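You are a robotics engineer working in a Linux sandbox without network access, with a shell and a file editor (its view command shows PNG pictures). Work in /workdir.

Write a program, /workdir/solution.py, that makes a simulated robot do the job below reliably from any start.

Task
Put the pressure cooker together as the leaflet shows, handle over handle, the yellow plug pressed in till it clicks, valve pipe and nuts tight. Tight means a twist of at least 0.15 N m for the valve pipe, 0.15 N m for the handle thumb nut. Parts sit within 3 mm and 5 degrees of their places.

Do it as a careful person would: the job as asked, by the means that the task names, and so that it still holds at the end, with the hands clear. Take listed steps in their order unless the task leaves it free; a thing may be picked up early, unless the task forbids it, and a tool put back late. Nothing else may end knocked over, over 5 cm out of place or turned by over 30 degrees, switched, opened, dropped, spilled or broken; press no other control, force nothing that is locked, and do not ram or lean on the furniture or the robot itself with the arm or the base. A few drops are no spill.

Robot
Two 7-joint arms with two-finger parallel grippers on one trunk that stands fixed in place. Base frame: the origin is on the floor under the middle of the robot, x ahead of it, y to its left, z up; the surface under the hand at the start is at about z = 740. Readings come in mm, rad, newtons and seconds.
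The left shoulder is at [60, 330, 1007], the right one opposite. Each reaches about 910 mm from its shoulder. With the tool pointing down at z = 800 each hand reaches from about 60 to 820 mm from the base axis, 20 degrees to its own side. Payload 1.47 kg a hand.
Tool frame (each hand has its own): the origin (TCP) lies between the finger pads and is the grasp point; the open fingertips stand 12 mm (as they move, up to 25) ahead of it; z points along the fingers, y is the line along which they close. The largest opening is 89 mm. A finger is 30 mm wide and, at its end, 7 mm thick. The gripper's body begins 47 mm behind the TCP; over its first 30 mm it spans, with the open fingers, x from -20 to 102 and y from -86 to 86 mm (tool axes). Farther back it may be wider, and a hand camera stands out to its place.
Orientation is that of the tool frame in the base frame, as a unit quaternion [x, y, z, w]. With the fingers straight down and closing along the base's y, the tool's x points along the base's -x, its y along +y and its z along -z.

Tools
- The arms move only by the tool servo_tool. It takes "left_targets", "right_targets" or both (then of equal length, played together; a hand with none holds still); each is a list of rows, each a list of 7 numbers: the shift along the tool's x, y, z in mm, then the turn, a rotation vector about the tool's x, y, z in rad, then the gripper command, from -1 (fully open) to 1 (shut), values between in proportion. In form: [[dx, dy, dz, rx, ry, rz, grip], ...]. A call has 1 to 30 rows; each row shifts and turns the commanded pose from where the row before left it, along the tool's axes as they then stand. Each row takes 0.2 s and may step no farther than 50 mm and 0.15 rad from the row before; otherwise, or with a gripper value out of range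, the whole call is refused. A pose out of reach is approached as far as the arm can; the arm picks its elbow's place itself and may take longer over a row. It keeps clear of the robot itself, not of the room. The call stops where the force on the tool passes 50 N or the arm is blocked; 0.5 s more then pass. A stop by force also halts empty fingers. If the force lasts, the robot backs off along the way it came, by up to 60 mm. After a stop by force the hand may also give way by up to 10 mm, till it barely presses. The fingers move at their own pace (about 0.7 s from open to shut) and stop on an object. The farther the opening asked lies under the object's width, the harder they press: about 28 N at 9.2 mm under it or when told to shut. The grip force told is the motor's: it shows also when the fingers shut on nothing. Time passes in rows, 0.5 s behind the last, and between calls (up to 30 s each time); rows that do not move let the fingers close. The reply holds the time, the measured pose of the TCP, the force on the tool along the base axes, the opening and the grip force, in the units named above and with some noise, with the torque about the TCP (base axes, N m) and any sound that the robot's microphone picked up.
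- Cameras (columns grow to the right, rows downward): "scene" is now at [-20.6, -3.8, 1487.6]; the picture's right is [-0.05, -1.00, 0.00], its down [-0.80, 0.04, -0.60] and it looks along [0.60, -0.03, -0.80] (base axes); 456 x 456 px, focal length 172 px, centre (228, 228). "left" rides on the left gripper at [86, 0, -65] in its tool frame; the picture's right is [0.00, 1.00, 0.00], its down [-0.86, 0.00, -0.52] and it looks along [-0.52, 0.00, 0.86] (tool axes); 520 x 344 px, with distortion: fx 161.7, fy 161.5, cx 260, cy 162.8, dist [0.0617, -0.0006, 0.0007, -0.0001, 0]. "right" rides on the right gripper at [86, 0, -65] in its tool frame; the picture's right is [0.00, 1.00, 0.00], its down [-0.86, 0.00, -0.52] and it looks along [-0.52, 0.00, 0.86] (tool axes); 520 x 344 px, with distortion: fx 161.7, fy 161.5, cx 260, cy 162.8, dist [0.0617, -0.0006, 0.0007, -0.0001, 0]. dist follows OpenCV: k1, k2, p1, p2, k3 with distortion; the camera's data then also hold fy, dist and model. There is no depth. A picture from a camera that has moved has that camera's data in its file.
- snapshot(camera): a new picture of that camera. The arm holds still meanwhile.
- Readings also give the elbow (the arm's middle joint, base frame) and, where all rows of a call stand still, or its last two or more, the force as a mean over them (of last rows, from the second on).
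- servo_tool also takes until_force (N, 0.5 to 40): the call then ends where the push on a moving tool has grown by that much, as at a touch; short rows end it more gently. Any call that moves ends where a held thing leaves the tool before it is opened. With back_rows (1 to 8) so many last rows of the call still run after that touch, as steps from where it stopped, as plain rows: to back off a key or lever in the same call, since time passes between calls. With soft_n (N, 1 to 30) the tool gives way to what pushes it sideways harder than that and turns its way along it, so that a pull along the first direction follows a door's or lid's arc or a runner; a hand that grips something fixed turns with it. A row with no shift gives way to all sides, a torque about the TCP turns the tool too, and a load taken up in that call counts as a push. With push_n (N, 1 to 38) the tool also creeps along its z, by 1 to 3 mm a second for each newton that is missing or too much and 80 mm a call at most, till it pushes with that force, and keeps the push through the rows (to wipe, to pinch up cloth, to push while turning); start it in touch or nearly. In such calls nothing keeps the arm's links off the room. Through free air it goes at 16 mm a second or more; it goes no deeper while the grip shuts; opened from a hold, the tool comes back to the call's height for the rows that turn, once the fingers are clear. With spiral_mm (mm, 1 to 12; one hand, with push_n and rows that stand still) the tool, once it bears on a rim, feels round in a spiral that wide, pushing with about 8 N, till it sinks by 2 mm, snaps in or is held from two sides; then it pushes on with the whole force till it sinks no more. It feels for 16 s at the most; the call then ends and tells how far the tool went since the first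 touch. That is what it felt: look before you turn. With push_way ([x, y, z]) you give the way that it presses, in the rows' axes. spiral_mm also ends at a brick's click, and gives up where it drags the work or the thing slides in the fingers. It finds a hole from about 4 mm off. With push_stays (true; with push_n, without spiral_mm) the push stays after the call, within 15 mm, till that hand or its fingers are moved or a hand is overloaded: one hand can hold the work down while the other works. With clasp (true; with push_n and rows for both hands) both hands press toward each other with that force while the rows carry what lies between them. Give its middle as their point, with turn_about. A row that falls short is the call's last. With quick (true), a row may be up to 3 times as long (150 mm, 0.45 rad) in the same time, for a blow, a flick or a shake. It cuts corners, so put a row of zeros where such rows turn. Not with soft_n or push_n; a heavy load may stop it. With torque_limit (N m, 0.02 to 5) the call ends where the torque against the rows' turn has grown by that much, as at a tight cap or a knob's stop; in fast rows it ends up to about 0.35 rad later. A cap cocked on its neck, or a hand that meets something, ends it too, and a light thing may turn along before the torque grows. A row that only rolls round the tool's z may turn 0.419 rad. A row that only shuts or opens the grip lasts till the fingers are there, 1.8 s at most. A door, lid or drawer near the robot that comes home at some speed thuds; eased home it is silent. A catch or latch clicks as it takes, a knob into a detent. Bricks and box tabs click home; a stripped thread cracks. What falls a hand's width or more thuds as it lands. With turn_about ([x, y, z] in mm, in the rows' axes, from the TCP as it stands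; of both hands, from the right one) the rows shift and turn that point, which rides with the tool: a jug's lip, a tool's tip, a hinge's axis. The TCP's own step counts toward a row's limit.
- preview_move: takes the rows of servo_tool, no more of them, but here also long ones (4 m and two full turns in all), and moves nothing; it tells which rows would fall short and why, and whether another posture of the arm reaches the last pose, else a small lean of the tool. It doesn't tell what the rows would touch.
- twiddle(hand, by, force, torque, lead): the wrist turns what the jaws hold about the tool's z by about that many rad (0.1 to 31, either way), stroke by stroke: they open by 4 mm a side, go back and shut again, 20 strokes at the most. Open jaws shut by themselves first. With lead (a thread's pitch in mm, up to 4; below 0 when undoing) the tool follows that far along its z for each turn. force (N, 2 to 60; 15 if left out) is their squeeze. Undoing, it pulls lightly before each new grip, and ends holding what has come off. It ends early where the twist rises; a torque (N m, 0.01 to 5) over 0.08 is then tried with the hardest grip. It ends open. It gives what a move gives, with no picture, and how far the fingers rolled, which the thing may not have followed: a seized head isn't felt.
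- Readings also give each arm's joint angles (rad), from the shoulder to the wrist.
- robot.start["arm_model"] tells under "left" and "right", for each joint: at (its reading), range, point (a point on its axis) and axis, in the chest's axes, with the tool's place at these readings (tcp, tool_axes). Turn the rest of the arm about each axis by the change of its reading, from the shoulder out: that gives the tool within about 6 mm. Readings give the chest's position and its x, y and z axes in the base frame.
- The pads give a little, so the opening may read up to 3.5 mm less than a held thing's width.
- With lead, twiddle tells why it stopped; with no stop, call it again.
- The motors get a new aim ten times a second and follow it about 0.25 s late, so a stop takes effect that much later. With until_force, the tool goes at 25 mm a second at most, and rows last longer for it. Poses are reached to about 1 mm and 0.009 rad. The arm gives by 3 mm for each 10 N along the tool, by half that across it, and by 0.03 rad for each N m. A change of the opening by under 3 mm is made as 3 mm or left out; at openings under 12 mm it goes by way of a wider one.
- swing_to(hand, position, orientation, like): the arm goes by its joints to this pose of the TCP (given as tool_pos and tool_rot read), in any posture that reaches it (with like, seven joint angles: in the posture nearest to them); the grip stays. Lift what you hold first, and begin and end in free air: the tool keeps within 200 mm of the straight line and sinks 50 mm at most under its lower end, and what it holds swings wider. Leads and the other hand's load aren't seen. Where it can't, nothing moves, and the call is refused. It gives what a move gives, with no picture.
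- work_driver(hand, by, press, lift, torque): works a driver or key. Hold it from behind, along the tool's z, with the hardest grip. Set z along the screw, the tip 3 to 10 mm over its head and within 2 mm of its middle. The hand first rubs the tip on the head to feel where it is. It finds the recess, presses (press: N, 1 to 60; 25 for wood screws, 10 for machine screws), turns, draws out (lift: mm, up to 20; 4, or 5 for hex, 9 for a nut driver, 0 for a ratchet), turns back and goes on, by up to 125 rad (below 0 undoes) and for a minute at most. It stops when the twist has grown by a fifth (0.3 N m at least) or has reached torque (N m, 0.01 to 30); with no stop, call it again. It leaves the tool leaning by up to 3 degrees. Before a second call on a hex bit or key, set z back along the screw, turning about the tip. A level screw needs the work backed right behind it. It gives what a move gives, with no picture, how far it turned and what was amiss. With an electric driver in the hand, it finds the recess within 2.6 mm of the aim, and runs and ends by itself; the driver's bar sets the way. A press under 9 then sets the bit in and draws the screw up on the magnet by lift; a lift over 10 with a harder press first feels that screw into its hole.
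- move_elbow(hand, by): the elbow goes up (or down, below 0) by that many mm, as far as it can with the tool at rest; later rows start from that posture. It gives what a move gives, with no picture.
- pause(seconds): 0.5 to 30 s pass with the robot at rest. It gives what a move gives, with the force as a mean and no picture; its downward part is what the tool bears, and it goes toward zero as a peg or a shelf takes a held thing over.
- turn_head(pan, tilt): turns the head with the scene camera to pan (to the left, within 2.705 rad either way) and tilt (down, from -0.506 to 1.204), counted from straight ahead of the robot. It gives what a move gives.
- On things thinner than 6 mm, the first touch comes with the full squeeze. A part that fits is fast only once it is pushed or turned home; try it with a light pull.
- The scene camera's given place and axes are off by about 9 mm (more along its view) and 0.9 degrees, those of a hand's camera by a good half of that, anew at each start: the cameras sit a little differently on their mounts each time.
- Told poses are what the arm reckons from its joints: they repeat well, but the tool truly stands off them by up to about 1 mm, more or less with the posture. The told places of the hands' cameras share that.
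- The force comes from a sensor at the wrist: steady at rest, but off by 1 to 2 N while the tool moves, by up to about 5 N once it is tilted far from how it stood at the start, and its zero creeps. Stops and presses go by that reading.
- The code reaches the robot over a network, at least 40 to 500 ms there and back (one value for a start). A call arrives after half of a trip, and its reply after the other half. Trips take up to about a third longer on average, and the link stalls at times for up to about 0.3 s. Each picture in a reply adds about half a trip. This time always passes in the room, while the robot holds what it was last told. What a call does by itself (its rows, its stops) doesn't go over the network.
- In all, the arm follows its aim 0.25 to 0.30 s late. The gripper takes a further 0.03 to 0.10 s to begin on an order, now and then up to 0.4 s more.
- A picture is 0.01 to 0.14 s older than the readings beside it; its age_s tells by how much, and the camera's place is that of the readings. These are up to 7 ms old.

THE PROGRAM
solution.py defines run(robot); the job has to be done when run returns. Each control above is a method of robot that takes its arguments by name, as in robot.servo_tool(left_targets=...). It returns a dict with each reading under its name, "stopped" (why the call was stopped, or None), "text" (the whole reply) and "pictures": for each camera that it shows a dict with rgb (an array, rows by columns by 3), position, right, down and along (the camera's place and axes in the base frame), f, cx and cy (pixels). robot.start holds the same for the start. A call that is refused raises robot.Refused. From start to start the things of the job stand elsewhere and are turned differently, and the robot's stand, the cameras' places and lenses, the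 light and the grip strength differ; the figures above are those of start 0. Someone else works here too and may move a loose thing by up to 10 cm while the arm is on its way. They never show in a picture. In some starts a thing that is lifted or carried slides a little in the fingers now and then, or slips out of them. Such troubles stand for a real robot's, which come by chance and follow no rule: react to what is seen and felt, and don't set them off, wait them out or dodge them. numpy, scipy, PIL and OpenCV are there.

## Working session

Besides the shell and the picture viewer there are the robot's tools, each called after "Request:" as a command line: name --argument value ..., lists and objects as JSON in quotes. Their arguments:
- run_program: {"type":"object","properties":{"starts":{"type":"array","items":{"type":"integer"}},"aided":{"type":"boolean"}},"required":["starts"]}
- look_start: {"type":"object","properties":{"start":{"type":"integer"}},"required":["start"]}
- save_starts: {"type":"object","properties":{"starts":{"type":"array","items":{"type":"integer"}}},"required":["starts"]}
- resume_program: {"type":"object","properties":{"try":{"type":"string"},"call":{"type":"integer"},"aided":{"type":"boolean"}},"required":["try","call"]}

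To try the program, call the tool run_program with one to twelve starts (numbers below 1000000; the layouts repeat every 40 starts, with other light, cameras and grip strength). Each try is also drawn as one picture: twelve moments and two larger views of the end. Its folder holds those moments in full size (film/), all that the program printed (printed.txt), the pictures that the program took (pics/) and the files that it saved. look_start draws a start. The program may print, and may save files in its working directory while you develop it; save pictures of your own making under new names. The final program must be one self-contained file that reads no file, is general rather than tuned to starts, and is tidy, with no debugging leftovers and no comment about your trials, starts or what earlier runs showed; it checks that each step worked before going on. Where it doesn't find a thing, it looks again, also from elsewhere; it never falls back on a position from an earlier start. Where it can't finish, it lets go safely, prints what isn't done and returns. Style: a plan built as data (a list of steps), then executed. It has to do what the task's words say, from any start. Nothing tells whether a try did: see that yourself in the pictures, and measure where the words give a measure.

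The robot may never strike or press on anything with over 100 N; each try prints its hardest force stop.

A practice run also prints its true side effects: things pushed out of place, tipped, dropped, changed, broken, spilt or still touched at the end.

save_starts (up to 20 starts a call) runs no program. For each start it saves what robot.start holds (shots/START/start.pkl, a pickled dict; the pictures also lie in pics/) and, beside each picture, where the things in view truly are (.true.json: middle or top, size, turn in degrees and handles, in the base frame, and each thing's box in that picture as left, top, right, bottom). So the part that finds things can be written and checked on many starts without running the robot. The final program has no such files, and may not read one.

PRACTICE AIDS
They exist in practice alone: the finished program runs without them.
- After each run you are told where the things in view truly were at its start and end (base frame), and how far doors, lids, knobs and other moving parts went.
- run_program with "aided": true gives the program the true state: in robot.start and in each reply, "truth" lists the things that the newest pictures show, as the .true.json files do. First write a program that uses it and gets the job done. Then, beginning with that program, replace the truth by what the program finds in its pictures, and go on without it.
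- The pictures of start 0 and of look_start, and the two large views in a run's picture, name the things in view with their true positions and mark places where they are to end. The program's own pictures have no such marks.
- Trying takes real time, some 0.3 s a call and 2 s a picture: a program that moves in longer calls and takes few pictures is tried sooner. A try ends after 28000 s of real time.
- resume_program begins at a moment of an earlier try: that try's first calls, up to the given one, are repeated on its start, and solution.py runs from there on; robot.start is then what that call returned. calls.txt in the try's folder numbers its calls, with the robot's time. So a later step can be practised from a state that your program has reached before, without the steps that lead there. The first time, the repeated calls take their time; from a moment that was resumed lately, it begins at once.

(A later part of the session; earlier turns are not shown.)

```bash
cd /workdir && cat src/d_ring.py src/e_find.py src/m_arm.py
```

```text
# ---------------------------------------------------------------- the gasket as a gauge

def redness(rgb):
    r, g, b = np.moveaxis(rgb, -1, 0)
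    return (r - g - np.maximum(g - b, 0)) / (r + 12)


def ring_rim(view, guess):
    """Rays, in the camera's axes, through the outer rim of the red ring that lies near guess."""
    red = (redness(cv2.GaussianBlur(view.rgb, (0, 0), 0.7)) > 0.2).astype(np.uint8)
    contours = [c[::2, 0] for c in cv2.findContours(red, cv2.RETR_LIST, cv2.CHAIN_APPROX_NONE)[0] if len(c) > 40]
    if not contours:
        return np.zeros((0, 3))
    uv = np.concatenate(contours).astype(float)
    soft = cv2.GaussianBlur(red.astype(np.float32), (0, 0), 1.2)
    normals = -unit(np.stack([sample(cv2.Sobel(soft, -1, *axis), uv) for axis in ((1, 0), (0, 1))], 1))
    offsets, strength = view.snap(uv + 0.7 * normals, normals, 1.5)
    uv += (offsets[:, None] + 0.7) * normals
    here, beyond = (view.on_level(uv + k * normals, guess[2] + 6) for k in (0, 1))
    radial = (here - guess) * (1, 1, 0)
    good = ((np.abs(norm(radial, axis=1) - 93) < 22) & ((unit(beyond - here) * unit(radial)).sum(1) > 0.3)
            & (strength > 8) & view.shows(here) & view.shows(here + 6 * unit(radial)))
    return view.rays(uv[good])


def rim_gaps(camera, rays, ring):
    """By how many pixels each ray misses the outer rim of the gasket at pose ring."""
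    corner, local = 2.0, ring.inverse() @ camera
    ways = rays @ local.R.T
    sink = np.minimum(ways[:, 2:], -0.02)
    low, high = (norm((local.p + ways * (z - local.p[2]) / sink)[:, :2], axis=1) for z in (corner, 8 - corner))
    gap = (np.minimum(low, high) - (93.55 - corner)) / np.hypot(1, (high - low) / (8 - 2 * corner)) - corner
    return gap * 160 * sink[:, 0] / (4 - local.p[2])


def solve_mount(views, guess):
    """The camera's true seat on the hand, from views of the gasket lying near guess.

    Returns the correction, the gasket's place, and the worst view's misfit in pixels.
    """
    rims = [ring_rim(view, guess) for view in views]
    if min(map(len, rims)) < 30:
        return np.zeros(6), guess, np.inf
    scale = vec(5, 5, 5, 0.01, 0.01, 0.01, 50, 50, 0.2)

    def gaps(x):
        ring = Pose(vec(x[6], x[7], 0) + guess)
        return [rim_gaps(view.told.nudged(x[:6]), rim, ring) + x[8] for view, rim in zip(views, rims)]

    x = np.zeros(9)
    for width in (3, 0.3):
        x = least_squares(lambda x: np.concatenate([*gaps(x), 0.3 * x / scale]), x,
                          loss="cauchy", f_scale=width, x_scale=scale).x
    return x[:6], guess + vec(x[6], x[7], 0), max(float(np.median(np.abs(gap))) for gap in gaps(x))


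def fit_ring(views, guess, tilting):
    """The gasket's pose near the pose guess, and its misfit in pixels."""
    rims = [ring_rim(view, guess.p) for view in views]
    if min(map(len, rims)) < 30:
        return guess, np.inf
    freedom = vec(20, 20, 10, 0.2, 0.2, 0) if tilting else vec(20, 20, 0, 0, 0, 0)

    def gaps(x):
        return np.concatenate([rim_gaps(view.camera, rim, guess.nudged(x * freedom)) for view, rim in zip(views, rims)])

    x = np.zeros(6)
    for width in (3, 0.3):
        x = least_squares(lambda x: np.r_[gaps(x), 0.2 * x], x, loss="cauchy", f_scale=width).x
    return guess.nudged(x * freedom), float(np.median(np.abs(gaps(x))))



# ---------------------------------------------------------------- finding things in pictures

WORK_AREA = vec(340, -640), vec(930, 680)


def in_work_area(pts):
    return ((pts[..., :2] > WORK_AREA[0]) & (pts[..., :2] < WORK_AREA[1])).all(-1)


def tinted(view, tint):
    """Which pixels have this tint."""
    if tint not in view.masks:
        on_table = in_work_area(view.ground(TABLE + 8))
        mask = tint(cv2.GaussianBlur(view.rgb, (0, 0), 0.7), np.median(view.rgb[on_table | ~on_table.any()], 0))
        view.masks[tint] = cv2.morphologyEx(mask.astype(np.uint8), cv2.MORPH_CLOSE, np.ones((3, 3))) > 0
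    return view.masks[tint]


def faces(kind, pose, pts, eye):
    """Which of the points the thing at pose hides from eye with its tinted solids, and which with the others."""
    solids = kind.solids[kind.telling]
    coloured, whole = hidden(solids, pose, pts, eye), hidden(kind.solids, pose, pts, eye)
    if (pose.inverse() @ eye)[2] < solids[0].low:
        coloured &= ~hidden(set(kind.solids) - set(solids), pose, pts, eye)
    return coloured, whole & ~coloured


def coverage(view, kind, pose):
    """The share of the thing's tinted faces, at pose, that have their tint in the view."""
    uv = np.maximum(np.nan_to_num(view.project(pose @ wireframe(kind.solids[kind.telling]))), 0).astype(int)
    (left, top), (right, bottom) = uv.min(0), uv.max(0) + 2
    inside = faces(kind, pose, view.ground(TABLE - 5)[top:bottom, left:right], view.camera.p)[0]
    return float(tinted(view, kind.tint)[top:bottom, left:right][inside].sum() / max(inside.sum(), 40))


def blobs(view, tint, areas, covers=()):
    """The pixel places of each patch of this tint that shows whole, and the area of the table that it covers."""
    ground = view.ground(TABLE + 8)
    on_table = in_work_area(ground)
    count, labels = cv2.connectedComponents(tinted(view, tint).astype(np.uint8))
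    footprint = np.abs(np.cross(*np.gradient(ground, axis=(0, 1)))[..., 2])
    sizes = np.bincount(labels.ravel(), footprint.ravel())
    patches = [(labels == k, sizes[k]) for k in range(1, count) if areas[0] < sizes[k] < areas[1]]
    return [(np.argwhere(patch)[:, ::-1], size) for patch, size in patches
            if on_table[patch].all() and view.shows(ground[patch], covers).mean() > 0.97]


def resting(kind, axes):
    """The pose with these axes in which a small part rests over the origin."""
    pts = wireframe(kind.solids) @ axes.T
    low, high = pts.min(0), pts.max(0)
    return Pose(-vec(*(low + high)[:2] / 2, low[2]), axes)


@lru_cache
def attitudes(kind):
    """The ways a small part can rest: standing, on its head, on its side, or tipped onto its stem or collar."""
    if kind.height < kind.body.outer:
        return [[Pose()]]
    return [[resting(kind, turn(Z * yaw) @ turn(Y * rad(tilt))) for yaw in degrees(0, 345 * (tilt % 180 > 0), 15)]
            for tilt in (0, 90, 180) + {PIPE: (116,), NUT: (47,)}.get(kind, ())]


def is_lying(thing):
    return abs(thing.pose.R[2, 2]) < 0.8


Match = namedtuple("Match", "gain full thing")
RIM_LEVEL = {yellow: 0.56, blue: 0.12, black: 0.25}  # where a part's true rim lies in its blurred mask
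LEEWAY = 12
PATCH = np.stack(np.meshgrid(*[np.arange(-30.0 - LEEWAY, 31 + LEEWAY)] * 2, 0.0), -1)[:, :, 0]


def evidence(view, p, tint):
    """A patch of the floor behind a part at p, and how much each of its points speaks for this tint and for steel."""
    patch = view.on_level(view.project(p + Z * 10)[None], p[2] - 1)[0] + PATCH
    uv = view.project(patch)
    soft, level = cv2.GaussianBlur(tinted(view, tint).astype(np.float32), (0, 0), 1), RIM_LEVEL[tint]
    own = np.interp(sample(soft, uv), (level - 0.12, level + 0.12), (0, 1))
    steel = sample(tinted(view, grey).astype(np.float32), uv) * (1 - own)
    votes = np.array([2 * own - 1, steel + 0.45 * own - 0.15]) * view.shows(patch)
    return patch[LEEWAY:-LEEWAY, LEEWAY:-LEEWAY], votes.astype(np.float32)


def match_shapes(views, p, tint):
    """For each part of this tint and each way it can rest near p, the pose that explains most of the views.

    Gives the area that it explains, the area that it should, and the part; the best comes first.
    """
    patches, matches = [evidence(view, p, tint) for view in views], []

    def match(kind, pose):
        gains, full = 0, 0
        for view, (patch, votes) in zip(views, patches):
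            for vote, face, worth in zip(votes, faces(kind, pose, patch, view.camera.p), (1, 0.5)):
                gains = gains + cv2.matchTemplate(vote, face.astype(np.float32), cv2.TM_CCORR)
                full += worth * face.sum()
        shift = PATCH[30:-30, 30:-30].reshape(-1, 3)[gains.argmax()]
        return Match(gains.max() * (1 if pose.tilt < 0.1 else 0.96), full, Thing(kind, pose.shifted(0.92 * shift)))

    for kind in (kind for kind in SMALL if kind.tint is tint):
        for group in attitudes(kind):
            matches.append(max((match(kind, attitude.shifted(p)) for attitude in group), key=lambda found: found.gain))
    return sorted(matches, key=lambda found: -found.gain)


def small_parts(view, on_floor, covers, within):
    """The small parts that lie within this distance of the camera's foot."""
    matches, found = [], []
    for tint in (yellow, blue, black, grey):
        for blob, area in blobs(view, tint, (80, 1500), covers):
            p = view.on_level(blob.mean(0)[None], TABLE + 12)[0]
            if norm((p - view.camera.p)[:2]) < within:
                match = match_shapes([view], on_floor(p), black if tint is grey else tint)[0]
                matches += [match] * bool(match.gain > 0.35 * max(match.full, area))
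    for match in sorted(matches, key=lambda match: -match.gain):
        if all(norm(match.thing.middle - other.middle) > 14 for other in found):
            found.append(match.thing)
    return found


def identify(views, p, tint):
    """The small part near p whose tint and edges fit the close views best."""
    def rated(match):
        kind, pose = match.thing.kind, match.thing.pose
        pose, share = fit(views, kind.solids, pose, LEVEL_TURNED if is_lying(match.thing) else LEVEL, (1.6, 1.2),
                          pivot=Z * kind.height / 2)
        return match.gain * (0.6 + share), Thing(kind, pose)

    return max(map(rated, match_shapes(views, p, tint)), key=lambda rating: rating[0])[1]


def spot_gasket(view, z):
    """Where most red pixels lie on a circle of the gasket's size, and the share of it that they cover."""
    ground = view.ground(z + 6)
    red = ground[in_work_area(ground) & (redness(view.rgb) > 0.25)][:, :2]
    if len(red) < 50:
        return None, 0.0
    rim = circle(np.zeros(3), 89.5)[0][:, :2]
    centres = (red[::1 + len(red) // 400, None] + rim).reshape(-1, 2)
    votes, xs, ys = np.histogram2d(*centres.T, [np.arange(a, b, 4) for a, b in zip(*WORK_AREA)])
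    i, j = np.unravel_index(cv2.GaussianBlur(votes, (0, 0), 1).argmax(), votes.shape)
    centre = vec(xs[i] + 2, ys[j] + 2, z)
    return Pose(centre), float(np.mean(norm(rim[:, None] + centre[:2] - red, axis=-1).min(1) < 6))


def on_axis(solids):
    return tuple(solid for solid in solids if isinstance(solid, Tube) and not solid.x)


def spot_turn(view, thing, pose, covers=(), bias=0.0):
    """The pose turned about its axis so that what is off the thing's axis shows best, and how well it does.

    bias is the score by which a far turn has to beat those near the present one.
    """
    boxes = tuple(solid for solid in thing.solids if isinstance(solid, Box))
    rods = [tuple(solid for solid in thing.solids if isinstance(solid, Tube) and side * solid.x > 0) for side in (-1, 1)]
    covers = [(on_axis(thing.solids), pose), *covers]
    scores = np.mean([score_turns(view, group, pose, covers) for group in (boxes, *rods) if group], 0)
    if thing.kind.tint:
        scores *= [[0.3 + 0.7 * coverage(view, thing.kind, pose @ upright(np.zeros(3), angle))] for angle in TURNS.mean(1)]
    choice = np.argmax(scores + bias * (np.abs(TURNS) < 0.14))
    return pose @ upright(np.zeros(3), TURNS.flat[choice]), float(scores.flat[choice])


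def spot_round(view, kind, z, covers=()):
    """The pose of the pot or lid whose rim and handle show best, and how well."""
    rim = kind.solids[:2]
    places = [Pose((x, y, z)) for x in np.arange(480, 861, 95.0) for y in np.arange(-240, 561, 100.0)]
    pose, score = search(view, rim, places, 50, 3, covers, 60)
    return spot_turn(view, Thing(kind, pose), search(view, rim, [pose], 4, 1, covers)[0], covers)[0], score


def spot_tilt(views, lid):
    """The pose of a lid that may lie askew near where it was, and the share of its edges that show there."""
    rim, level = on_axis(lid.solids), upright(lid.pose.p, lid.pose.yaw)
    starts = [level] + [level @ Pose(Z * 40 * tilt, turn(toward(way) * tilt))
                        for tilt in (0.1, 0.2, 0.3) for way in degrees(0, 315, 45)]
    fits = [fit(views, rim, search(views[-1], rim, [start], 45, 3, count=120)[0], LOOSE * (np.arange(6) < 5), (4, 2.5, 1.5))
            for start in starts]
    pose = max(fits, key=lambda found: found[1])[0]
    pose = max((spot_turn(view, lid, pose, bias=0.06) for view in views), key=lambda found: found[1])[0]
    return fit(views, lid.solids, pose, LOOSE)


def spot_handle(view, on_floor, covers=()):
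    """The pose of the long black bar, with its holes where they show, and how well it fits."""
    best = (None, 0.0)
    for blob, _ in blobs(view, black, (2000, 9000), covers):
        pts = view.on_level(blob.astype(float), on_floor(view.on_level(blob.mean(0)[None], TABLE + 12)[0])[2] + 12)
        along = np.linalg.svd(pts - pts.mean(0), full_matrices=False)[2][0]
        ends = np.percentile((pts - pts.mean(0)) @ along, (0.5, 99.5))
        middle = pts.mean(0) + along * ends.mean() - Z * 12
        if abs(np.ptp(ends) - 152) > 60:
            continue
        ways = []
        for way in (along, -along):
            poses = [upright(middle, heading(way) + yaw) @ Pose(-158 * X) for yaw in degrees(-12, 12, 2)]
            pose = search(view, HANDLE.solids, poses, 30, 1.5, covers, 150)[0]
            pose, share = fit([view], HANDLE.solids, pose, LEVEL_TURNED, covers=covers, pivot=X * 158)
            holes, plain = (sample(view.rgb, view.project(pose @ np.array([(x, 0, TAB_TOP - 1) for x in xs])))
                            for xs in (STUDS_X, (108, 122)))
            ways.append((norm(holes - plain, axis=1).sum(), pose, share))
        best = max(best, max(ways, key=lambda way: way[0])[1:], key=lambda found: found[1])
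    return best


def spot_tray(view, kind, near, span, covers):
    """The pose of the tray whose middle lies within span of near."""
    poses = [upright((near[0], near[1], TABLE), yaw) for yaw in degrees(-24, 24, 2)]
    pose = search(view, kind.solids, poses, span, min(4, span / 6), covers, 70)[0]
    return fit([view], kind.solids, pose, LEVEL_TURNED, covers=covers)[0]


# ---------------------------------------------------------------- arms

DOWN = np.diag([-1.0, 1.0, -1.0])
STIFFNESS = 1.5
SHOULDERS = {"left": vec(60, 330, 1007), "right": vec(60, -330, 1007)}


class Trouble(Exception):
    """A step did not go as it should."""


def pointing_down(yaw, lean=0.0):
    """Tool axes with the camera looking toward yaw, and the fingers down but swung by lean to the camera's side."""
    return turn(Z * yaw) @ DOWN @ turn(Y * lean)


def camera_at(eye, yaw, lean=0.0):
    """The tool pose that puts the camera at eye."""
    axes = pointing_down(yaw, lean)
    return Pose(eye - axes @ CAMERAS["right"].p, axes)


class Arm:
    """One arm: its readings, the pose last commanded, and moves in base coordinates."""

    def __init__(self, robot, readings, side):
        self.robot, self.readings, self.side = robot, readings, side
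        self.shoulder, self.sense = SHOULDERS[side], 1 if side == "right" else -1
        self.aim, self.grip = self.tool, -1.0
        self.mount, self.clicks = np.zeros(6), 0

    def read(self, name):
        return np.array(self.readings[f"{self.side}_{name}"], float)

    @property
    def tool(self):
        return Pose(self.read("tool_pos"), Rotation.from_quat(self.read("tool_rot")).as_matrix())

    @property
    def opening(self):
        return float(self.read("gripper_width"))

    def call(self, name, **options):
        try:
            reply = getattr(self.robot, name)(**options)
        except self.robot.Refused as refusal:
            raise Trouble(f"the robot refused: {refusal}")
        self.readings.update(reply)
        self.clicks += "snap" in str(reply.get("heard"))
        return reply

    def bearing(self, p):
        return heading(p - self.shoulder)

    def roll(self, pose):
        """The last joint's angle at this pose, from the middle of its range, with the elbow up."""
        return wrap(self.bearing(pose.p) - heading(pose.R[:, 1]) - np.pi / 2)

    def slack(self, pose):
        """How far the arm is from being stretched out at this pose."""
        axis = pose.R[:, 2]
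        wrist = pose.p - 247 * axis - self.shoulder
        return 648 - norm(wrist - 76 * unit(wrist - axis * (wrist @ axis)))

    def within_reach(self, pose):
        """The pose, drawn in toward the shoulder if the arm would be stretched out there."""
        inward = -toward(self.bearing(pose.p))
        poses = [pose.shifted(inward * by) for by in range(0, 200, 5)]
        return next((near for near in poses if self.slack(near) > 5), pose)

    def is_at(self, pose):
        off = pose.inverse() @ self.tool
        return norm(off.p) < 5 and norm(rotvec(off.R)) < 0.06

    def is_plain(self):
        """Whether the elbow is up and the wrist is bent the usual way."""
        joints = self.read("joint angles")
        return max(abs(self.sense * joints[0] - self.bearing(self.tool.p)), abs(joints[4])) < 1.5 and joints[5] > 0

    def way_between(self, start, goal, step):
        """Poses along the straight way to goal, rolling the way that the last joint allows."""
        normal = np.cross(start.R[:, 2], goal.R[:, 2])
        swing = unit(normal) * np.arctan2(norm(normal), start.R[:, 2] @ goal.R[:, 2])
        twist = heading((start.R.T @ turn(-swing) @ goal.R)[:, 0])
        plain = start.R[2, 2] < -0.85 and self.is_plain()
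        joint = self.sense * self.read("joint angles")[6] if plain else self.roll(start)
        wanted = self.roll(goal) - joint - wrap(self.bearing(goal.p) - self.bearing(start.p))
        twist = wanted + wrap(twist - wanted)
        count = int(np.ceil(max(norm(goal.p - start.p) / step, np.hypot(norm(swing), twist) / 0.14, 1)))
        return [Pose(start.p + s * (goal.p - start.p), turn(s * swing) @ start.R @ turn(Z * s * twist))
                for s in np.arange(1, count + 1) / count]

    def follow(self, poses, **options):
        """Go through the poses, one row each. Returns the last reply."""
        for first in range(0, len(poses), 30):
            rows = []
            for pose in poses[first:first + 30]:
                change, self.aim = self.aim.inverse() @ pose, pose
                rows.append([float(v) for v in (*change.p, *rotvec(change.R), self.grip)])
            reply = self.call("servo_tool", **{f"{self.side}_targets": rows}, **options)
            if reply["stopped"] or not (options or self.is_at(self.aim)):
                self.aim = self.tool
                break
            off = self.aim.inverse() @ self.tool
            self.aim = self.tool if options else self.aim.nudged(0.25 * np.r_[off.p, rotvec(off.R)])
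        return reply

    def approach(self, *goals, step=45.0):
        """Go through free air by way of the goals, as far as the arm reaches."""
        poses = [self.aim]
        for goal in goals:
            poses += self.way_between(poses[-1], goal, step)
        stopped = self.follow(poses[1:])["stopped"]
        if stopped:
            raise Trouble(f"the {self.side} arm did not get through: {stopped}")

    def move(self, *goals, step=45.0):
        self.approach(*goals, step=step)
        if not self.is_at(goals[-1]):
            raise Trouble(f"the {self.side} arm fell short")

    def swing(self, goal):
        """Go to goal by the joints, into the plain posture with the elbow up. Tells whether there was a way."""
        like = [self.sense * self.bearing(goal.p), 0, 0, 1.9, 0, 1.3, self.sense * self.roll(goal)]
        self.approach(self.aim.shifted(Z * 60))
        try:
            self.call("swing_to", hand=self.side, position=self.within_reach(goal.shifted(Z * 60)).p.tolist(),
                      orientation=Rotation.from_matrix(goal.R).as_quat().tolist(), like=[float(angle) for angle in like])
        except Trouble:
            return False
        self.aim = self.tool
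        self.approach(goal)
        return True

    def set_opening(self, opening):
        self.grip = float(np.clip(1 - 2 * opening / FULL_OPENING, -1, 1))
        return self.follow([self.aim])

    def settle(self, goal, within=0.4):
        """Go to goal, and correct a few times for what the arm stays off it sideways."""
        self.move(goal)
        for _ in range(4):
            off = (goal.p - self.tool.p) * (1, 1, 0)
            if norm(off) < within:
                break
            self.follow([self.aim.shifted(0.8 * off)])

    def touch(self, way, force, step=1.5):
        """Go along way till the push has grown by force. Tells whether it has."""
        reply = self.follow(self.way_between(self.aim, self.aim.shifted(way), step), until_force=force)
        return bool(reply["stopped"])

    def spin(self, angle, step, **options):
        """Roll about the tool's z, by step in each row."""
        angles = np.linspace(0, angle, int(np.ceil(abs(angle) / step)) + 1)[1:]
        return self.follow([self.aim @ upright(np.zeros(3), angle) for angle in angles], **options)

    def creep(self, angle):
        """Roll by one small step. Returns the torque on the tool about the vertical."""
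        self.spin(angle, angle)
        return self.read("wrist_torque")[2]

    def ease(self):
        """Take off the push that a pressing call has left."""
        for _ in range(4):
            push = self.read("force")[2]
            if push < 1.5:
                break
            self.follow([self.aim.shifted(Z * push / STIFFNESS)])
        self.aim = self.tool

    def twist(self):
        """The torque on the tool about the vertical, as a mean of a few readings."""
        torques = []
        for _ in range(3):
            self.call("pause", seconds=0.5)
            torques.append(self.read("wrist_torque")[2])
        return float(np.mean(torques))

    def look(self):
        """A view from the hand, once it has come to rest."""
        self.call("pause", seconds=0.5)
        picture = self.robot.snapshot(camera=self.side)["pictures"][self.side]
        return View(picture, self.mount, self.side, self.opening)
```

```bash
cd /workdir && cat src/n_bench.py
```

```text
# ---------------------------------------------------------------- the bench: what is where, and how to get there

PARKING = {"left": vec(400, 450, 1020), "right": vec(400, -450, 1020)}
STATIONS = (("left", vec(620, 330, 1120)), ("right", vec(620, -320, 1120)), ("right", vec(640, 0, 1150)))
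STATION_SHIFTS = (vec(0, 0, 0), vec(-90, 70, -20), vec(70, -70, -20))
GAUGE_VIEWS = ((110, (-40, 0, 0)), (250, (-40, 0, 0)), (180, (-120, 70, 10)), (180, (-120, -70, 10)), (180, (-100, 0, 90)))
MOST_ROLL = 2.35


def best(options, merit, lack):
    """The option of the highest merit, which must not be below zero."""
    merits = [merit(option) for option in options]
    if not merits or max(merits) < 0:
        raise Trouble(lack)
    return options[int(np.argmax(merits))]


def apart(p, q):
    return float(norm((p - q)[:2]))


def from_path(p, a, b):
    """The level distance of p from the straight way between a and b."""
    way = (b - a)[:2]
    return apart(p, a + (b - a) * np.clip((p - a)[:2] @ way / (way @ way + 1e-9), 0, 1))


class Bench:
    """The two arms, and the things on the table as last seen."""

    def __init__(self, robot):
        readings = dict(robot.start)
        self.arms = {side: Arm(robot, readings, side) for side in SHOULDERS}
        self.things = []
        self.fitted = []
        self.barred = []
        self.load = None
        self.view = None

    def all_of(self, *kinds):
        return [thing for thing in self.things if thing.kind in kinds]

    def one(self, kind):
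        return next(iter(self.all_of(kind)), None)

    def put(self, kind, pose):
        """Note the pose of a thing of which there is only one."""
        if self.one(kind) is None:
            self.things.append(Thing(kind, pose))
        self.one(kind).pose = pose

    def covers(self, but=None):
        return [(thing.solids, thing.pose) for thing in self.all_of(POT, LID) if thing is not but]

    def on_floor(self, p):
        """The point under p on the table, a tray or the washer's stand."""
        on_tray = any((np.abs(tray.pose.inverse() @ p)[:2] < (163, 113)).all() for tray in self.all_of(*TRAYS))
        on_stand = any(apart(rests.pose @ WASHER_STAND, p) < 11 for rests in self.all_of(RESTS))
        return vec(p[0], p[1], TABLE + TRAY_FLOOR * on_tray + STAND * on_stand)

    # Room for the hand

    def is_barred(self, pose):
        """Whether a grip at about this pose has failed before."""
        return any(norm(pose.p - other.p) < 15 and norm(rotvec(other.R.T @ pose.R)) < 0.6 for other in self.barred)

    def fitness(self, arm, pose, opening, but=None):
        """Up to 10: how well the arm reaches pose and the hand has room there. Below zero it does not."""
        merit = min(10, arm.slack(pose) / 3, 20 * (MOST_ROLL - abs(arm.roll(pose))))
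        if self.is_barred(pose):
            merit = min(merit, 0.1)
        hand = hand_solids(opening) + CAMERA_AND_WRIST
        for thing in self.things:
            if merit > 0 and thing is not but and apart(thing.middle, pose.p) < 330:
                merit = min(merit, separation(hand, pose, thing.solids, thing.pose, 12.0) - 1.5)
        return merit

    def nearest_arm(self, p):
        return self.arms["left" if p[1] > 170 else "right"]

    def bulk(self, arm, pose):
        """How far the hand at pose, with what it holds, reaches below the TCP and sideways."""
        pts = np.array([vec(0, 0, -28 if pose.R[2, 2] < -0.85 else -50), vec(105, 0, 0)])
        if self.load and self.load.arm is arm:
            pts = np.r_[pts, (pose @ self.load.held) @ wireframe(self.load.thing.solids) - pose.p]
        return -pts[:, 2].min(), norm(pts[:, :2], axis=1).max()

    def travel(self, arm, goal):
        """Bring the hand to goal over all that lies between."""
        for other in self.arms.values():
            if other is not arm and apart(other.aim.p, goal.p) < 480:
                self.park(other)
        start, level = arm.aim, TABLE + 60
        if apart(start.p, goal.p) < 25 and norm(rotvec(start.R.T @ goal.R)) < 0.15:
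            return arm.move(goal)
        hang, radius = np.maximum(self.bulk(arm, start), self.bulk(arm, goal))
        pot = self.one(POT)
        if pot is None or any(from_path(pot.pose @ (X * x), start.p, goal.p) < reach + radius
                              for x, reach in ((0, 110), (150, 30), (220, 30))):
            level = 10 + max([TABLE + 130] + [(pose @ wireframe(solids))[:, 2].max() for solids, pose in self.covers()])
        up, over = (arm.within_reach(pose.shifted(Z * max(level + hang - pose.p[2], 0))) for pose in (start, goal))
        arm.approach(*((up, over) if arm.is_plain() else (up,)))
        if not (arm.is_at(over) or arm.swing(over)):
            arm.approach(over)
            if not (arm.is_at(over) or arm.swing(over)):
                raise Trouble(f"the {arm.side} arm finds no way")
        if norm(over.p - goal.p) > 0 or not arm.is_at(goal):
            arm.move(goal)

    def park(self, arm):
        if norm(arm.aim.p - PARKING[arm.side]) > 10:
            arm.approach(arm.aim.shifted(Z * max(990 - arm.aim.p[2], 0)), Pose(PARKING[arm.side], pointing_down(np.pi)))

    # Looking

    def look_over(self, arm, p, height, yaw=np.pi):
        """A view down on p, as near to this height and yaw as the hand finds room."""
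        def pose_of(option):
            more, turned, lean = option
            return camera_at(p + Z * (height + more) - toward(yaw + turned) * (20 - height * np.tan(lean)),
                             yaw + turned, lean)

        options = sorted(product((0, 30, 60, 120), degrees(-180, 150, 30), (0, rad(25))),
                         key=lambda option: option[0] + 20 * abs(option[1]) + 150 * option[2])
        for pose in map(pose_of, options):
            if self.fitness(arm, pose, arm.opening) > 5:
                self.travel(arm, pose)
                self.view = arm.look()
                return self.view
        raise Trouble("there is no room to look from")

    def note_small_parts(self, view, within):
        """Put what the view shows of the small parts in place of what was known there."""
        found = small_parts(view, self.on_floor, self.covers(), within)
        for thing in self.all_of(*SMALL):
            in_sight = apart(thing.middle, view.camera.p) < within - 10 and view.shows(
                circle(thing.middle, 24)[0], self.covers()).all()
            if in_sight or any(apart(thing.middle, other.middle) < 16 for other in found):
                self.things.remove(thing)
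        found = [thing for thing in found if all(apart(thing.middle, pot.pose.p) > 95 for pot in self.all_of(POT))]
        self.things += found
        return found

    def survey(self, shift=STATION_SHIFTS[0]):
        """Look over the whole table, and note all that is not yet part of the cooker."""
        views = []
        for side, eye in STATIONS:
            self.travel(self.arms[side], camera_at(eye + shift, np.pi, rad(20)))
            views.append(self.arms[side].look())
        left, right, middle = views

        def note(kind, findings, least):
            pose, merit = max(findings, key=lambda finding: finding[1])
            if merit > least:
                self.put(kind, pose)

        if LID in self.fitted:
            pose, score = spot_round(middle, LID, TABLE + LID_SEAT)
            if score > 0.2 and apart(pose.p, self.one(LID).pose.p) > 20:
                self.put(LID, pose)
                self.one(POT).pose.p = pose.p - Z * LID_SEAT
        else:
            note(POT, [spot_round(middle, POT, TABLE)], 0.2)
            note(LID, [spot_round(left, LID, TABLE + TRAY_FLOOR, self.covers(self.one(LID)))], 0.2)
        if GASKET not in self.fitted:
            note(GASKET, [spot_gasket(view, TABLE + z) for view in (right, middle) for z in (TRAY_FLOOR + STAND, FLANGE)], 0.4)
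        for tray, view, kind in zip(TRAYS, (right, left), (GASKET, LID)):
            if self.one(tray):
                self.put(tray, spot_tray(view, tray, self.one(tray).pose.p, 12, self.covers()))
            elif self.one(kind):
                self.put(tray, spot_tray(view, tray, self.one(kind).pose.p - X * 45, 100, self.covers()))
        if self.one(TRAYS[0]):
            self.put(RESTS, self.one(TRAYS[0]).pose)
        if HANDLE not in self.fitted:
            note(HANDLE, [spot_handle(view, self.on_floor, self.covers()) for view in (left, middle)], 0.1)
        for view in (left, middle, right):
            self.note_small_parts(view, 330)

    def track(self, view, thing, all_round=False):
        """Correct the thing's pose from a close view; with all_round, that of a pot or lid which may have been moved.

        Returns how far it stands or is turned from where it was thought to be; endlessly far if it does not show.
        """
        covers, pivot = self.covers(thing) * (LID not in self.fitted), X * 158 * (thing.kind is HANDLE)
        if thing.kind is GASKET:
            pose, misfit = fit_ring([view], thing.pose, False)
            shows = misfit < 0.6
        elif all_round:
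            pose = thing.pose
            for span, step in ((108, 3), (4, 1)):
                pose = search(view, on_axis(thing.solids), [pose], span, step, covers, 250)[0]
            pose, score = spot_turn(view, thing, pose, covers, 0.06)
            pose, share = fit([view], thing.solids, pose, LEVEL_TURNED, covers=covers)
            shows = share > 0.42 and score > 0.1
        else:
            turned = [thing.pose @ upright(pivot, yaw) @ Pose(-pivot) for yaw in degrees(-8, 8, 2)]
            pose = search(view, thing.solids, turned, 7.5, 1.25, covers, 250)[0]
            pose, share = fit([view], thing.solids, pose, LEVEL_TURNED, covers=covers, pivot=pivot)
            shows = share > 0.35
        if not shows:
            return np.inf
        moved = max(apart(pose @ pivot, thing.pose @ pivot), 50 * abs(wrap(pose.yaw - thing.pose.yaw)) * all_round)
        thing.pose = pose
        if thing.kind is LID and LID in self.fitted:
            self.one(POT).pose = Pose(pose.p - Z * LID_SEAT, self.one(POT).pose.R)
        return moved

    def look_across(self, arm, thing, p, height):
        """A view down on p with the thing's length across the picture, where it is widest."""
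        yaws = thing.pose.yaw + vec(1, -1) * np.pi / 2
        return self.look_over(arm, p, height, min(yaws, key=lambda yaw: abs(arm.roll(Pose(p, pointing_down(yaw))))))

    def look_round(self, arm, p):
        """Views down on p from three sides."""
        return [self.look_over(arm, p - 55 * toward(yaw), 180, yaw) for yaw in arm.bearing(p) + np.pi + vec(2, -2, 0)]

    def inspect_small(self, arm, thing):
        """Look at a small part from above and from the side."""
        p, thing.inspected = thing.middle, True
        views = [self.look_over(arm, p, 135)]
        thing = min(self.note_small_parts(views[0], 150), key=lambda other: apart(other.middle, p), default=None)
        if thing is None or apart(thing.middle, p) > 20:
            return None
        poses = [arm.aim @ Pose((0, side, -height)) for height in (0, 35) for side in (-105, 105)]
        poses = [pose for pose in poses if self.fitness(arm, pose, arm.opening) > 5 and not any(
            hidden(*cover, circle(thing.middle, 20)[0], (pose @ CAMERAS[arm.side]).p).any() for cover in self.covers())]
        if poses:
            self.travel(arm, poses[0])
            views.append(arm.look())
        seen = identify(views, self.on_floor(thing.middle), thing.kind.tint)
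        thing.kind, thing.pose, thing.inspected = seen.kind, seen.pose, True
        return thing

    def inspect(self, arm, thing):
        """Look closely at the thing. Returns it as it is seen now, or None."""
        if thing.kind in SMALL:
            return self.inspect_small(arm, thing)
        if thing.kind is GASKET:
            pose, misfit = fit_ring(self.look_round(arm, thing.middle), thing.pose, True)
            thing.pose = pose if misfit < 0.6 else thing.pose
            return thing if misfit < 0.6 else None
        if thing.kind is HANDLE:
            view = self.look_across(arm, thing, thing.middle, 190)
            thing.pose = spot_handle(view, self.on_floor, self.covers())[0] or thing.pose
        else:
            view = self.look_across(arm, thing, thing.pose @ vec(55, 0, LIP if thing.kind is POT else 15), 200)
        return thing if self.track(view, thing, thing.kind in (POT, LID)) < 25 else None

    def find(self, kind, arm=None):
        """A thing of this kind, freshly seen from near. Where it is not found, the table is looked over anew."""
        for shift in (*STATION_SHIFTS, None):
            for _ in range(5 if kind in SMALL else 2):
                alike = [thing for thing in self.all_of(*SMALL) if thing.kind.tint is kind.tint and not thing.inspected]
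                thing = self.one(kind) or next(iter(alike), None)
                thing = thing and self.inspect(arm or self.nearest_arm(thing.middle), thing)
                if thing and thing.kind is kind:
                    return thing
            if shift is not None:
                self.survey(shift)
        raise Trouble(f"the {kind.name} was not found")

    def gauge(self, arm, ring):
        """Find how the hand's camera truly sits, from five views of the gasket at ring. Returns its place."""
        views = []
        for yaw, offset in GAUGE_VIEWS:
            poses = [Pose(ring + Z * height + offset, pointing_down(rad(yaw))) for height in range(85, 200, 20)]
            self.travel(arm, next((pose for pose in poses if self.fitness(arm, pose, arm.opening) > 8), poses[-1]))
            views.append(arm.look())
        mount, ring, misfit = solve_mount(views, ring)
        if misfit > 0.4:
            raise Trouble("the views of the gasket do not agree")
        arm.mount = mount
        return ring
```

```bash
cd /workdir && cat src/o_hands.py
```

```text
# ---------------------------------------------------------------- taking things up and setting them down

HOVER = 32.0
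PECKS = 24
OVER_RIM = TABLE + TRAY_RIM + 1.3
HEAD_DOWN = -0.35  # the upward part of a part's axis below which it has to be turned first
SPOTS = np.array([(x, y, 0) for x, y in product(np.arange(-4, 4.1, 0.2), repeat=2)])

Grip = namedtuple("Grip", "pose opening width")
Load = namedtuple("Load", "arm thing grip held")


def tips_at(p, axes, width):
    """The tool pose with these axes that has the middle of the fingertips at p, when they hold this width."""
    return Pose(p - axes[:, 2] * tip_length(width), axes)


def ready_grips(thing):
    """Grips on a small part from which it can be set on its seat: they leave its lower end free."""
    kind, axis = thing.kind, thing.pose.R[:, 2]
    if axis[2] < HEAD_DOWN:
        return []
    if is_lying(thing):
        lean = rad(8)
        tips = thing.pose @ (Z * (kind.hold + FINGER)) + unit(Z - axis * axis[2]) * (FINGER * np.sin(lean) - kind.body.outer)
        poses = [tips_at(tips, pointing_down(heading(-axis), np.arcsin(axis[2]) - lean), kind.width)]
    else:
        poses = [tips_at(thing.pose @ (Z * kind.hold), pointing_down(yaw), kind.width) for yaw in degrees(0, 345, 15)]
    return [Grip(pose, kind.width + room, kind.width) for pose in poses for room in (16, 9)]


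def laying_axes(thing, grip):
    """The tool's axes for laying the part down from this grip: as it was or, if it was head down, nearly on its side."""
    if thing.pose.R[2, 2] > HEAD_DOWN:
        return grip.pose.R
    x, _, z = grip.pose.R.T @ thing.pose.R[:, 2]
    lean = np.arctan(z / (x or 1e-9))
    return pointing_down(0, lean - rad(16) * (lean > rad(45)))


def spare_grips(thing, rim_way):
    """Grips on a small part that are only good for laying it elsewhere: leaning, off-centre, or over the tray's rim."""
    kind, lying, grips = thing.kind, is_lying(thing), []
    centre = thing.pose @ (Z * (kind.body.low + kind.body.high) / 2)
    floor = (thing.pose @ wireframe(kind.solids))[:, 2].min()
    for turned, lean, cant, side, z in product(degrees(0, 330, 90 if lying else 30), degrees(-24, 24, 12),
                                               degrees(-20, 20, 20) if lying else [0], (-10, 0, 10), (floor, OVER_RIM)):
        axes = pointing_down((heading(thing.pose.R[:, 2]) if lying else rim_way) + turned, lean) @ turn(X * cant)
        endwise = lying and abs(np.sin(turned)) > 0.5
        width, p = (kind.height, thing.middle) if endwise else (kind.width, centre)
        aside = vec(p[0], p[1], z + FINGER * abs(np.sin(lean))) + side * unit(axes[:, 0] * (1, 1, 0))
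        tips = aside + Z * (width / 2 + 12) * abs(np.sin(cant))
        tips += axes[:, 1] * ((p - tips) @ axes[:, 1])
        deep = (tips - centre) @ axes[:, 2] > 0.7
        if side * lean >= 0 and deep and not (endwise and (cant or kind is PIPE)):
            grips.append(Grip(tips_at(tips, axes, width), width + 10, width))
    return [grip for grip in grips if -0.45 < laying_axes(thing, grip)[2, 0] < 0.8]


class Hands(Bench):
    """The bench, with ways to take things up and to set them down."""

    def grip_merit(self, arm, thing, grip):
        on_stand = thing.kind is WASHER and thing.pose.p[2] > TABLE + TRAY_FLOOR + 1
        if on_stand and abs(np.sin(2 * (grip.pose.yaw - self.one(RESTS).pose.yaw))) > 0.28:
            return -1  # the fingers would ride up on the stand's corners
        merit = self.fitness(arm, grip.pose, grip.opening, thing)
        if merit > 0 and not on_stand:
            merit = min(merit, self.fitness(arm, grip.pose, grip.width, thing) + 1)
        return merit if merit < 0 else (min(merit, 6) + 0.2 * min(grip.opening - grip.width, 16)
                                        + 1 + np.cos(grip.pose.yaw) + 20 * (1 - grip.pose.R[2, 2]))

    def grip_for(self, arm, thing, grips, move):
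        """The grip that has most room both where the thing lies and where the move takes it."""
        def merit(grip):
            there = self.fitness(arm, move @ grip.pose, grip.opening, thing)
            return min(self.grip_merit(arm, thing, grip), 2 * there) * (1 + 0.001 * there)

        return best(grips, merit, f"there is no room to take the {thing.kind.name}")

    def still_there(self, view, thing, within):
        if thing.kind in SMALL and thing.pose.R[2, 2] > -0.9:
            return coverage(view, thing.kind, thing.pose) > 0.5
        return self.track(view, Thing(thing.kind, thing.pose, thing.mounted)) < within

    def take(self, arm, thing, grip):
        """Close the hand on the thing. Returns the thing's pose in the tool frame."""
        arm.set_opening(grip.opening)
        self.travel(arm, grip.pose.shifted(Z * HOVER))
        if not self.still_there(arm.look(), thing, max(4.5, 0.3 * (grip.opening - grip.width))):
            raise Trouble(f"the {thing.kind.name} is no longer where it was seen")
        arm.touch(-Z * (HOVER - 3), 5, 5)
        if arm.tool.p[2] > grip.pose.p[2] + 6:
            self.barred.append(grip.pose)
            raise Trouble(f"the fingers met something on their way to the {thing.kind.name}")
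        arm.settle(grip.pose.shifted(Z * 3), 0.4 if thing.kind in SMALL else 1.0)
        if is_lying(thing) or thing.kind is WASHER:
            arm.touch(-Z * 6, 3)  # down to the floor, or past the washer's underside
        else:
            arm.touch(-Z * 3, 4)
        arm.set_opening(0)
        if abs(arm.opening - grip.width) > 2.5:
            self.barred.append(grip.pose)
            raise Trouble(f"the fingers missed the {thing.kind.name}")
        held = arm.tool.inverse() @ thing.pose
        return held.shifted((grip.pose.inverse() @ thing.pose).p[1] * Y - held.p[1] * Y)

    def pick(self, arm, thing, grip):
        """Take the thing and lift it clear."""
        self.load = Load(arm, thing, grip, self.take(arm, thing, grip))
        self.things.remove(thing)
        arm.move(arm.aim.shifted(Z * 25), step=10)
        self.check_load()

    def is_held(self):
        return self.load.arm.opening > self.load.grip.width - 2.5

    def check_load(self):
        if not self.is_held():
            raise Trouble(f"the {self.load.thing.kind.name} slipped out of the fingers")

    def carry(self, pose, to):
        """Bring what is held to pose, over the thing to, and see that both are as they should be."""
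        arm, thing, grip, held = self.load
        self.travel(arm, pose @ held.inverse())
        self.check_load()
        view = arm.look()
        view.covers.append((thing.solids, pose))
        if thing.kind is not LID and not self.still_there(view, to, 9):
            raise Trouble(f"the {to.kind.name} is no longer where it was seen")

    def let_go(self, arm, opening):
        self.load = None
        arm.set_opening(opening)
        arm.move(arm.aim.shifted(Z * 30), step=15)

    def lay_down(self, pose):
        """Set what is held down at pose."""
        arm, thing, grip, held = self.load
        self.travel(arm, (pose @ held.inverse()).shifted(Z * 15))
        arm.touch(-Z * 20, 3)
        self.things.append(Thing(thing.kind, pose, thing.mounted))
        self.let_go(arm, grip.opening)

    def drag(self, thing, grips, goal):
        """Slide the thing to goal, by the best of the grips, which are given in its own frame."""
        start = thing.pose
        angle = wrap(goal.yaw - start.yaw)
        angles = [angle] + [angle - np.sign(angle) * 2 * np.pi] * (abs(angle) > 2.4)

        def way(angle, count):
            return [upright(start.p + share * (goal.p - start.p), start.yaw + share * angle)
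                    for share in np.linspace(0, 1, count)]

        def merit(option):
            arm, grip, angle = option
            poses = [pose @ grip.pose for pose in way(angle, 9)]
            rolls = np.unwrap([arm.roll(pose) for pose in poses])
            room = min(20 * (MOST_ROLL - np.abs(rolls).max()), *(arm.slack(pose.shifted(Z * HOVER)) / 3 for pose in poses))
            return room if room < 0 else min(room, 12) + 6 * (grip.width > 20) + (arm is self.arms["right"])

        arm, grip, angle = best(list(product(self.arms.values(), grips, angles)), merit, f"the {thing.kind.name} is out of reach")
        self.take(arm, thing, grip._replace(pose=start @ grip.pose))
        held = thing.pose.inverse() @ arm.aim
        arm.follow([pose @ held for pose in way(angle, int(max(apart(goal.p, start.p) / 10, abs(angle) / 0.06)) + 3)])
        end = arm.tool @ held.inverse()
        thing.pose = upright((*end.p[:2], start.p[2]), end.yaw)
        self.let_go(arm, grip.opening)

    def free_grips(self, arm, thing, grips):
        """Those of the grips that have room and have not failed before, the roomiest first."""
        merits = np.array([-1 if self.is_barred(grip.pose) else self.grip_merit(arm, thing, grip) for grip in grips])
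        return [grips[k] for k in np.argsort(-merits) if merits[k] > 0]

    def laying_place(self, arm, thing, grip):
        """The pose in which to lay a small part down from this grip, so that a ready grip has room; or None."""
        tray, held = self.one(TRAYS[0]).pose, grip.pose.inverse() @ thing.pose
        rest = resting(thing.kind, laying_axes(thing, grip) @ held.R)
        poses = [upright(tray @ vec(x, y, TRAY_FLOOR), yaw) @ rest
                 for x, y, yaw in product(range(-120, 71, 38), (-66, -22, 22, 66), degrees(0, 330, 30))]

        def merit(pose):
            laid, tool = Thing(thing.kind, pose), pose @ held.inverse()
            ready = min(ready_grips(laid), key=lambda ready: abs(arm.roll(ready.pose)))
            if (max(abs(arm.roll(ready.pose)) + 0.5, abs(arm.roll(tool))) > MOST_ROLL
                    or any(apart(other.middle, laid.middle) < 45 for other in self.all_of(*SMALL) if other is not thing)):
                return -1
            room = min(self.fitness(arm, tool, grip.opening, thing), self.fitness(arm, ready.pose, ready.opening, thing))
            return room * (2 - abs(arm.roll(ready.pose)) / 3 - apart(laid.middle, thing.middle) / 1000)

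        pose = max(poses, key=merit)
        return pose if merit(pose) > 0 else None

    def make_room(self, arm, thing):
        """Shift the part or, where the fingers do not get at it, one of its neighbours."""
        near = [other for other in self.all_of(*SMALL) if apart(other.middle, thing.middle) < 75]
        for other in sorted(near, key=lambda other: apart(other.middle, thing.middle)):
            other = other if other is thing else self.inspect(arm, other)
            for grip in self.free_grips(arm, other, spare_grips(other, self.one(TRAYS[0]).pose.yaw))[:3] if other else ():
                pose = self.laying_place(arm, other, grip)
                if pose:
                    self.pick(arm, other, grip)
                    return self.lay_down(pose)
        self.barred.clear()
        raise Trouble(f"the fingers do not get at the {thing.kind.name}")

    def fetch(self, kind):
        """Take up a small part of this kind."""
        for _ in range(6):
            thing = self.find(kind)
            arm = self.nearest_arm(thing.middle)
            grips = self.free_grips(arm, thing, ready_grips(thing))
            if grips:
                return self.pick(arm, thing, grips[0])
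            self.make_room(arm, thing)
        raise Trouble(f"the {kind.name} could not be taken up")

    def insert(self, pose, seat):
        """Lower what is held to pose, trying the likeliest spots round about till it has entered the seat."""
        arm, goal = self.load.arm, pose @ self.load.held.inverse()
        odds = np.exp(-norm(SPOTS, axis=1))
        height = seat.mouth + 6
        for _ in range(PECKS):
            arm.settle(goal.shifted(SPOTS[odds.argmax()] + Z * height), 0.3)
            arm.touch(-Z * (height + 3), seat.push)
            self.check_load()
            off = arm.tool.p - goal.p
            if off[2] < seat.mouth - seat.entry:
                return off[2]
            odds *= 1 - 0.95 * np.exp(-(norm(SPOTS[:, :2] - off[:2], axis=1) / seat.play) ** 4)
            height = max(off[2], seat.mouth) + 2.5
            arm.move(arm.aim.shifted(Z * (height - off[2])))
        raise Trouble(f"the {seat.kind.name} did not go on its seat")

    def back_off(self):
        """Put back what is held, and bring both hands into free air."""
        for arm in self.arms.values():
            arm.aim = arm.tool
        if self.load and self.is_held() and not self.load.arm.touch(Z * 20, 12, 4):
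            self.lay_down(self.load.thing.pose)
        self.load = None
        for arm in self.arms.values():
            if arm.grip > 0.9:
                arm.set_opening(min(arm.opening + 12, FULL_OPENING))
            if arm.aim.p[2] < 960:
                arm.approach(arm.aim.shifted(Z * 50 - arm.aim.R[:, 2] * 30 * (arm.aim.R[2, 2] < -0.5)), step=20)
```

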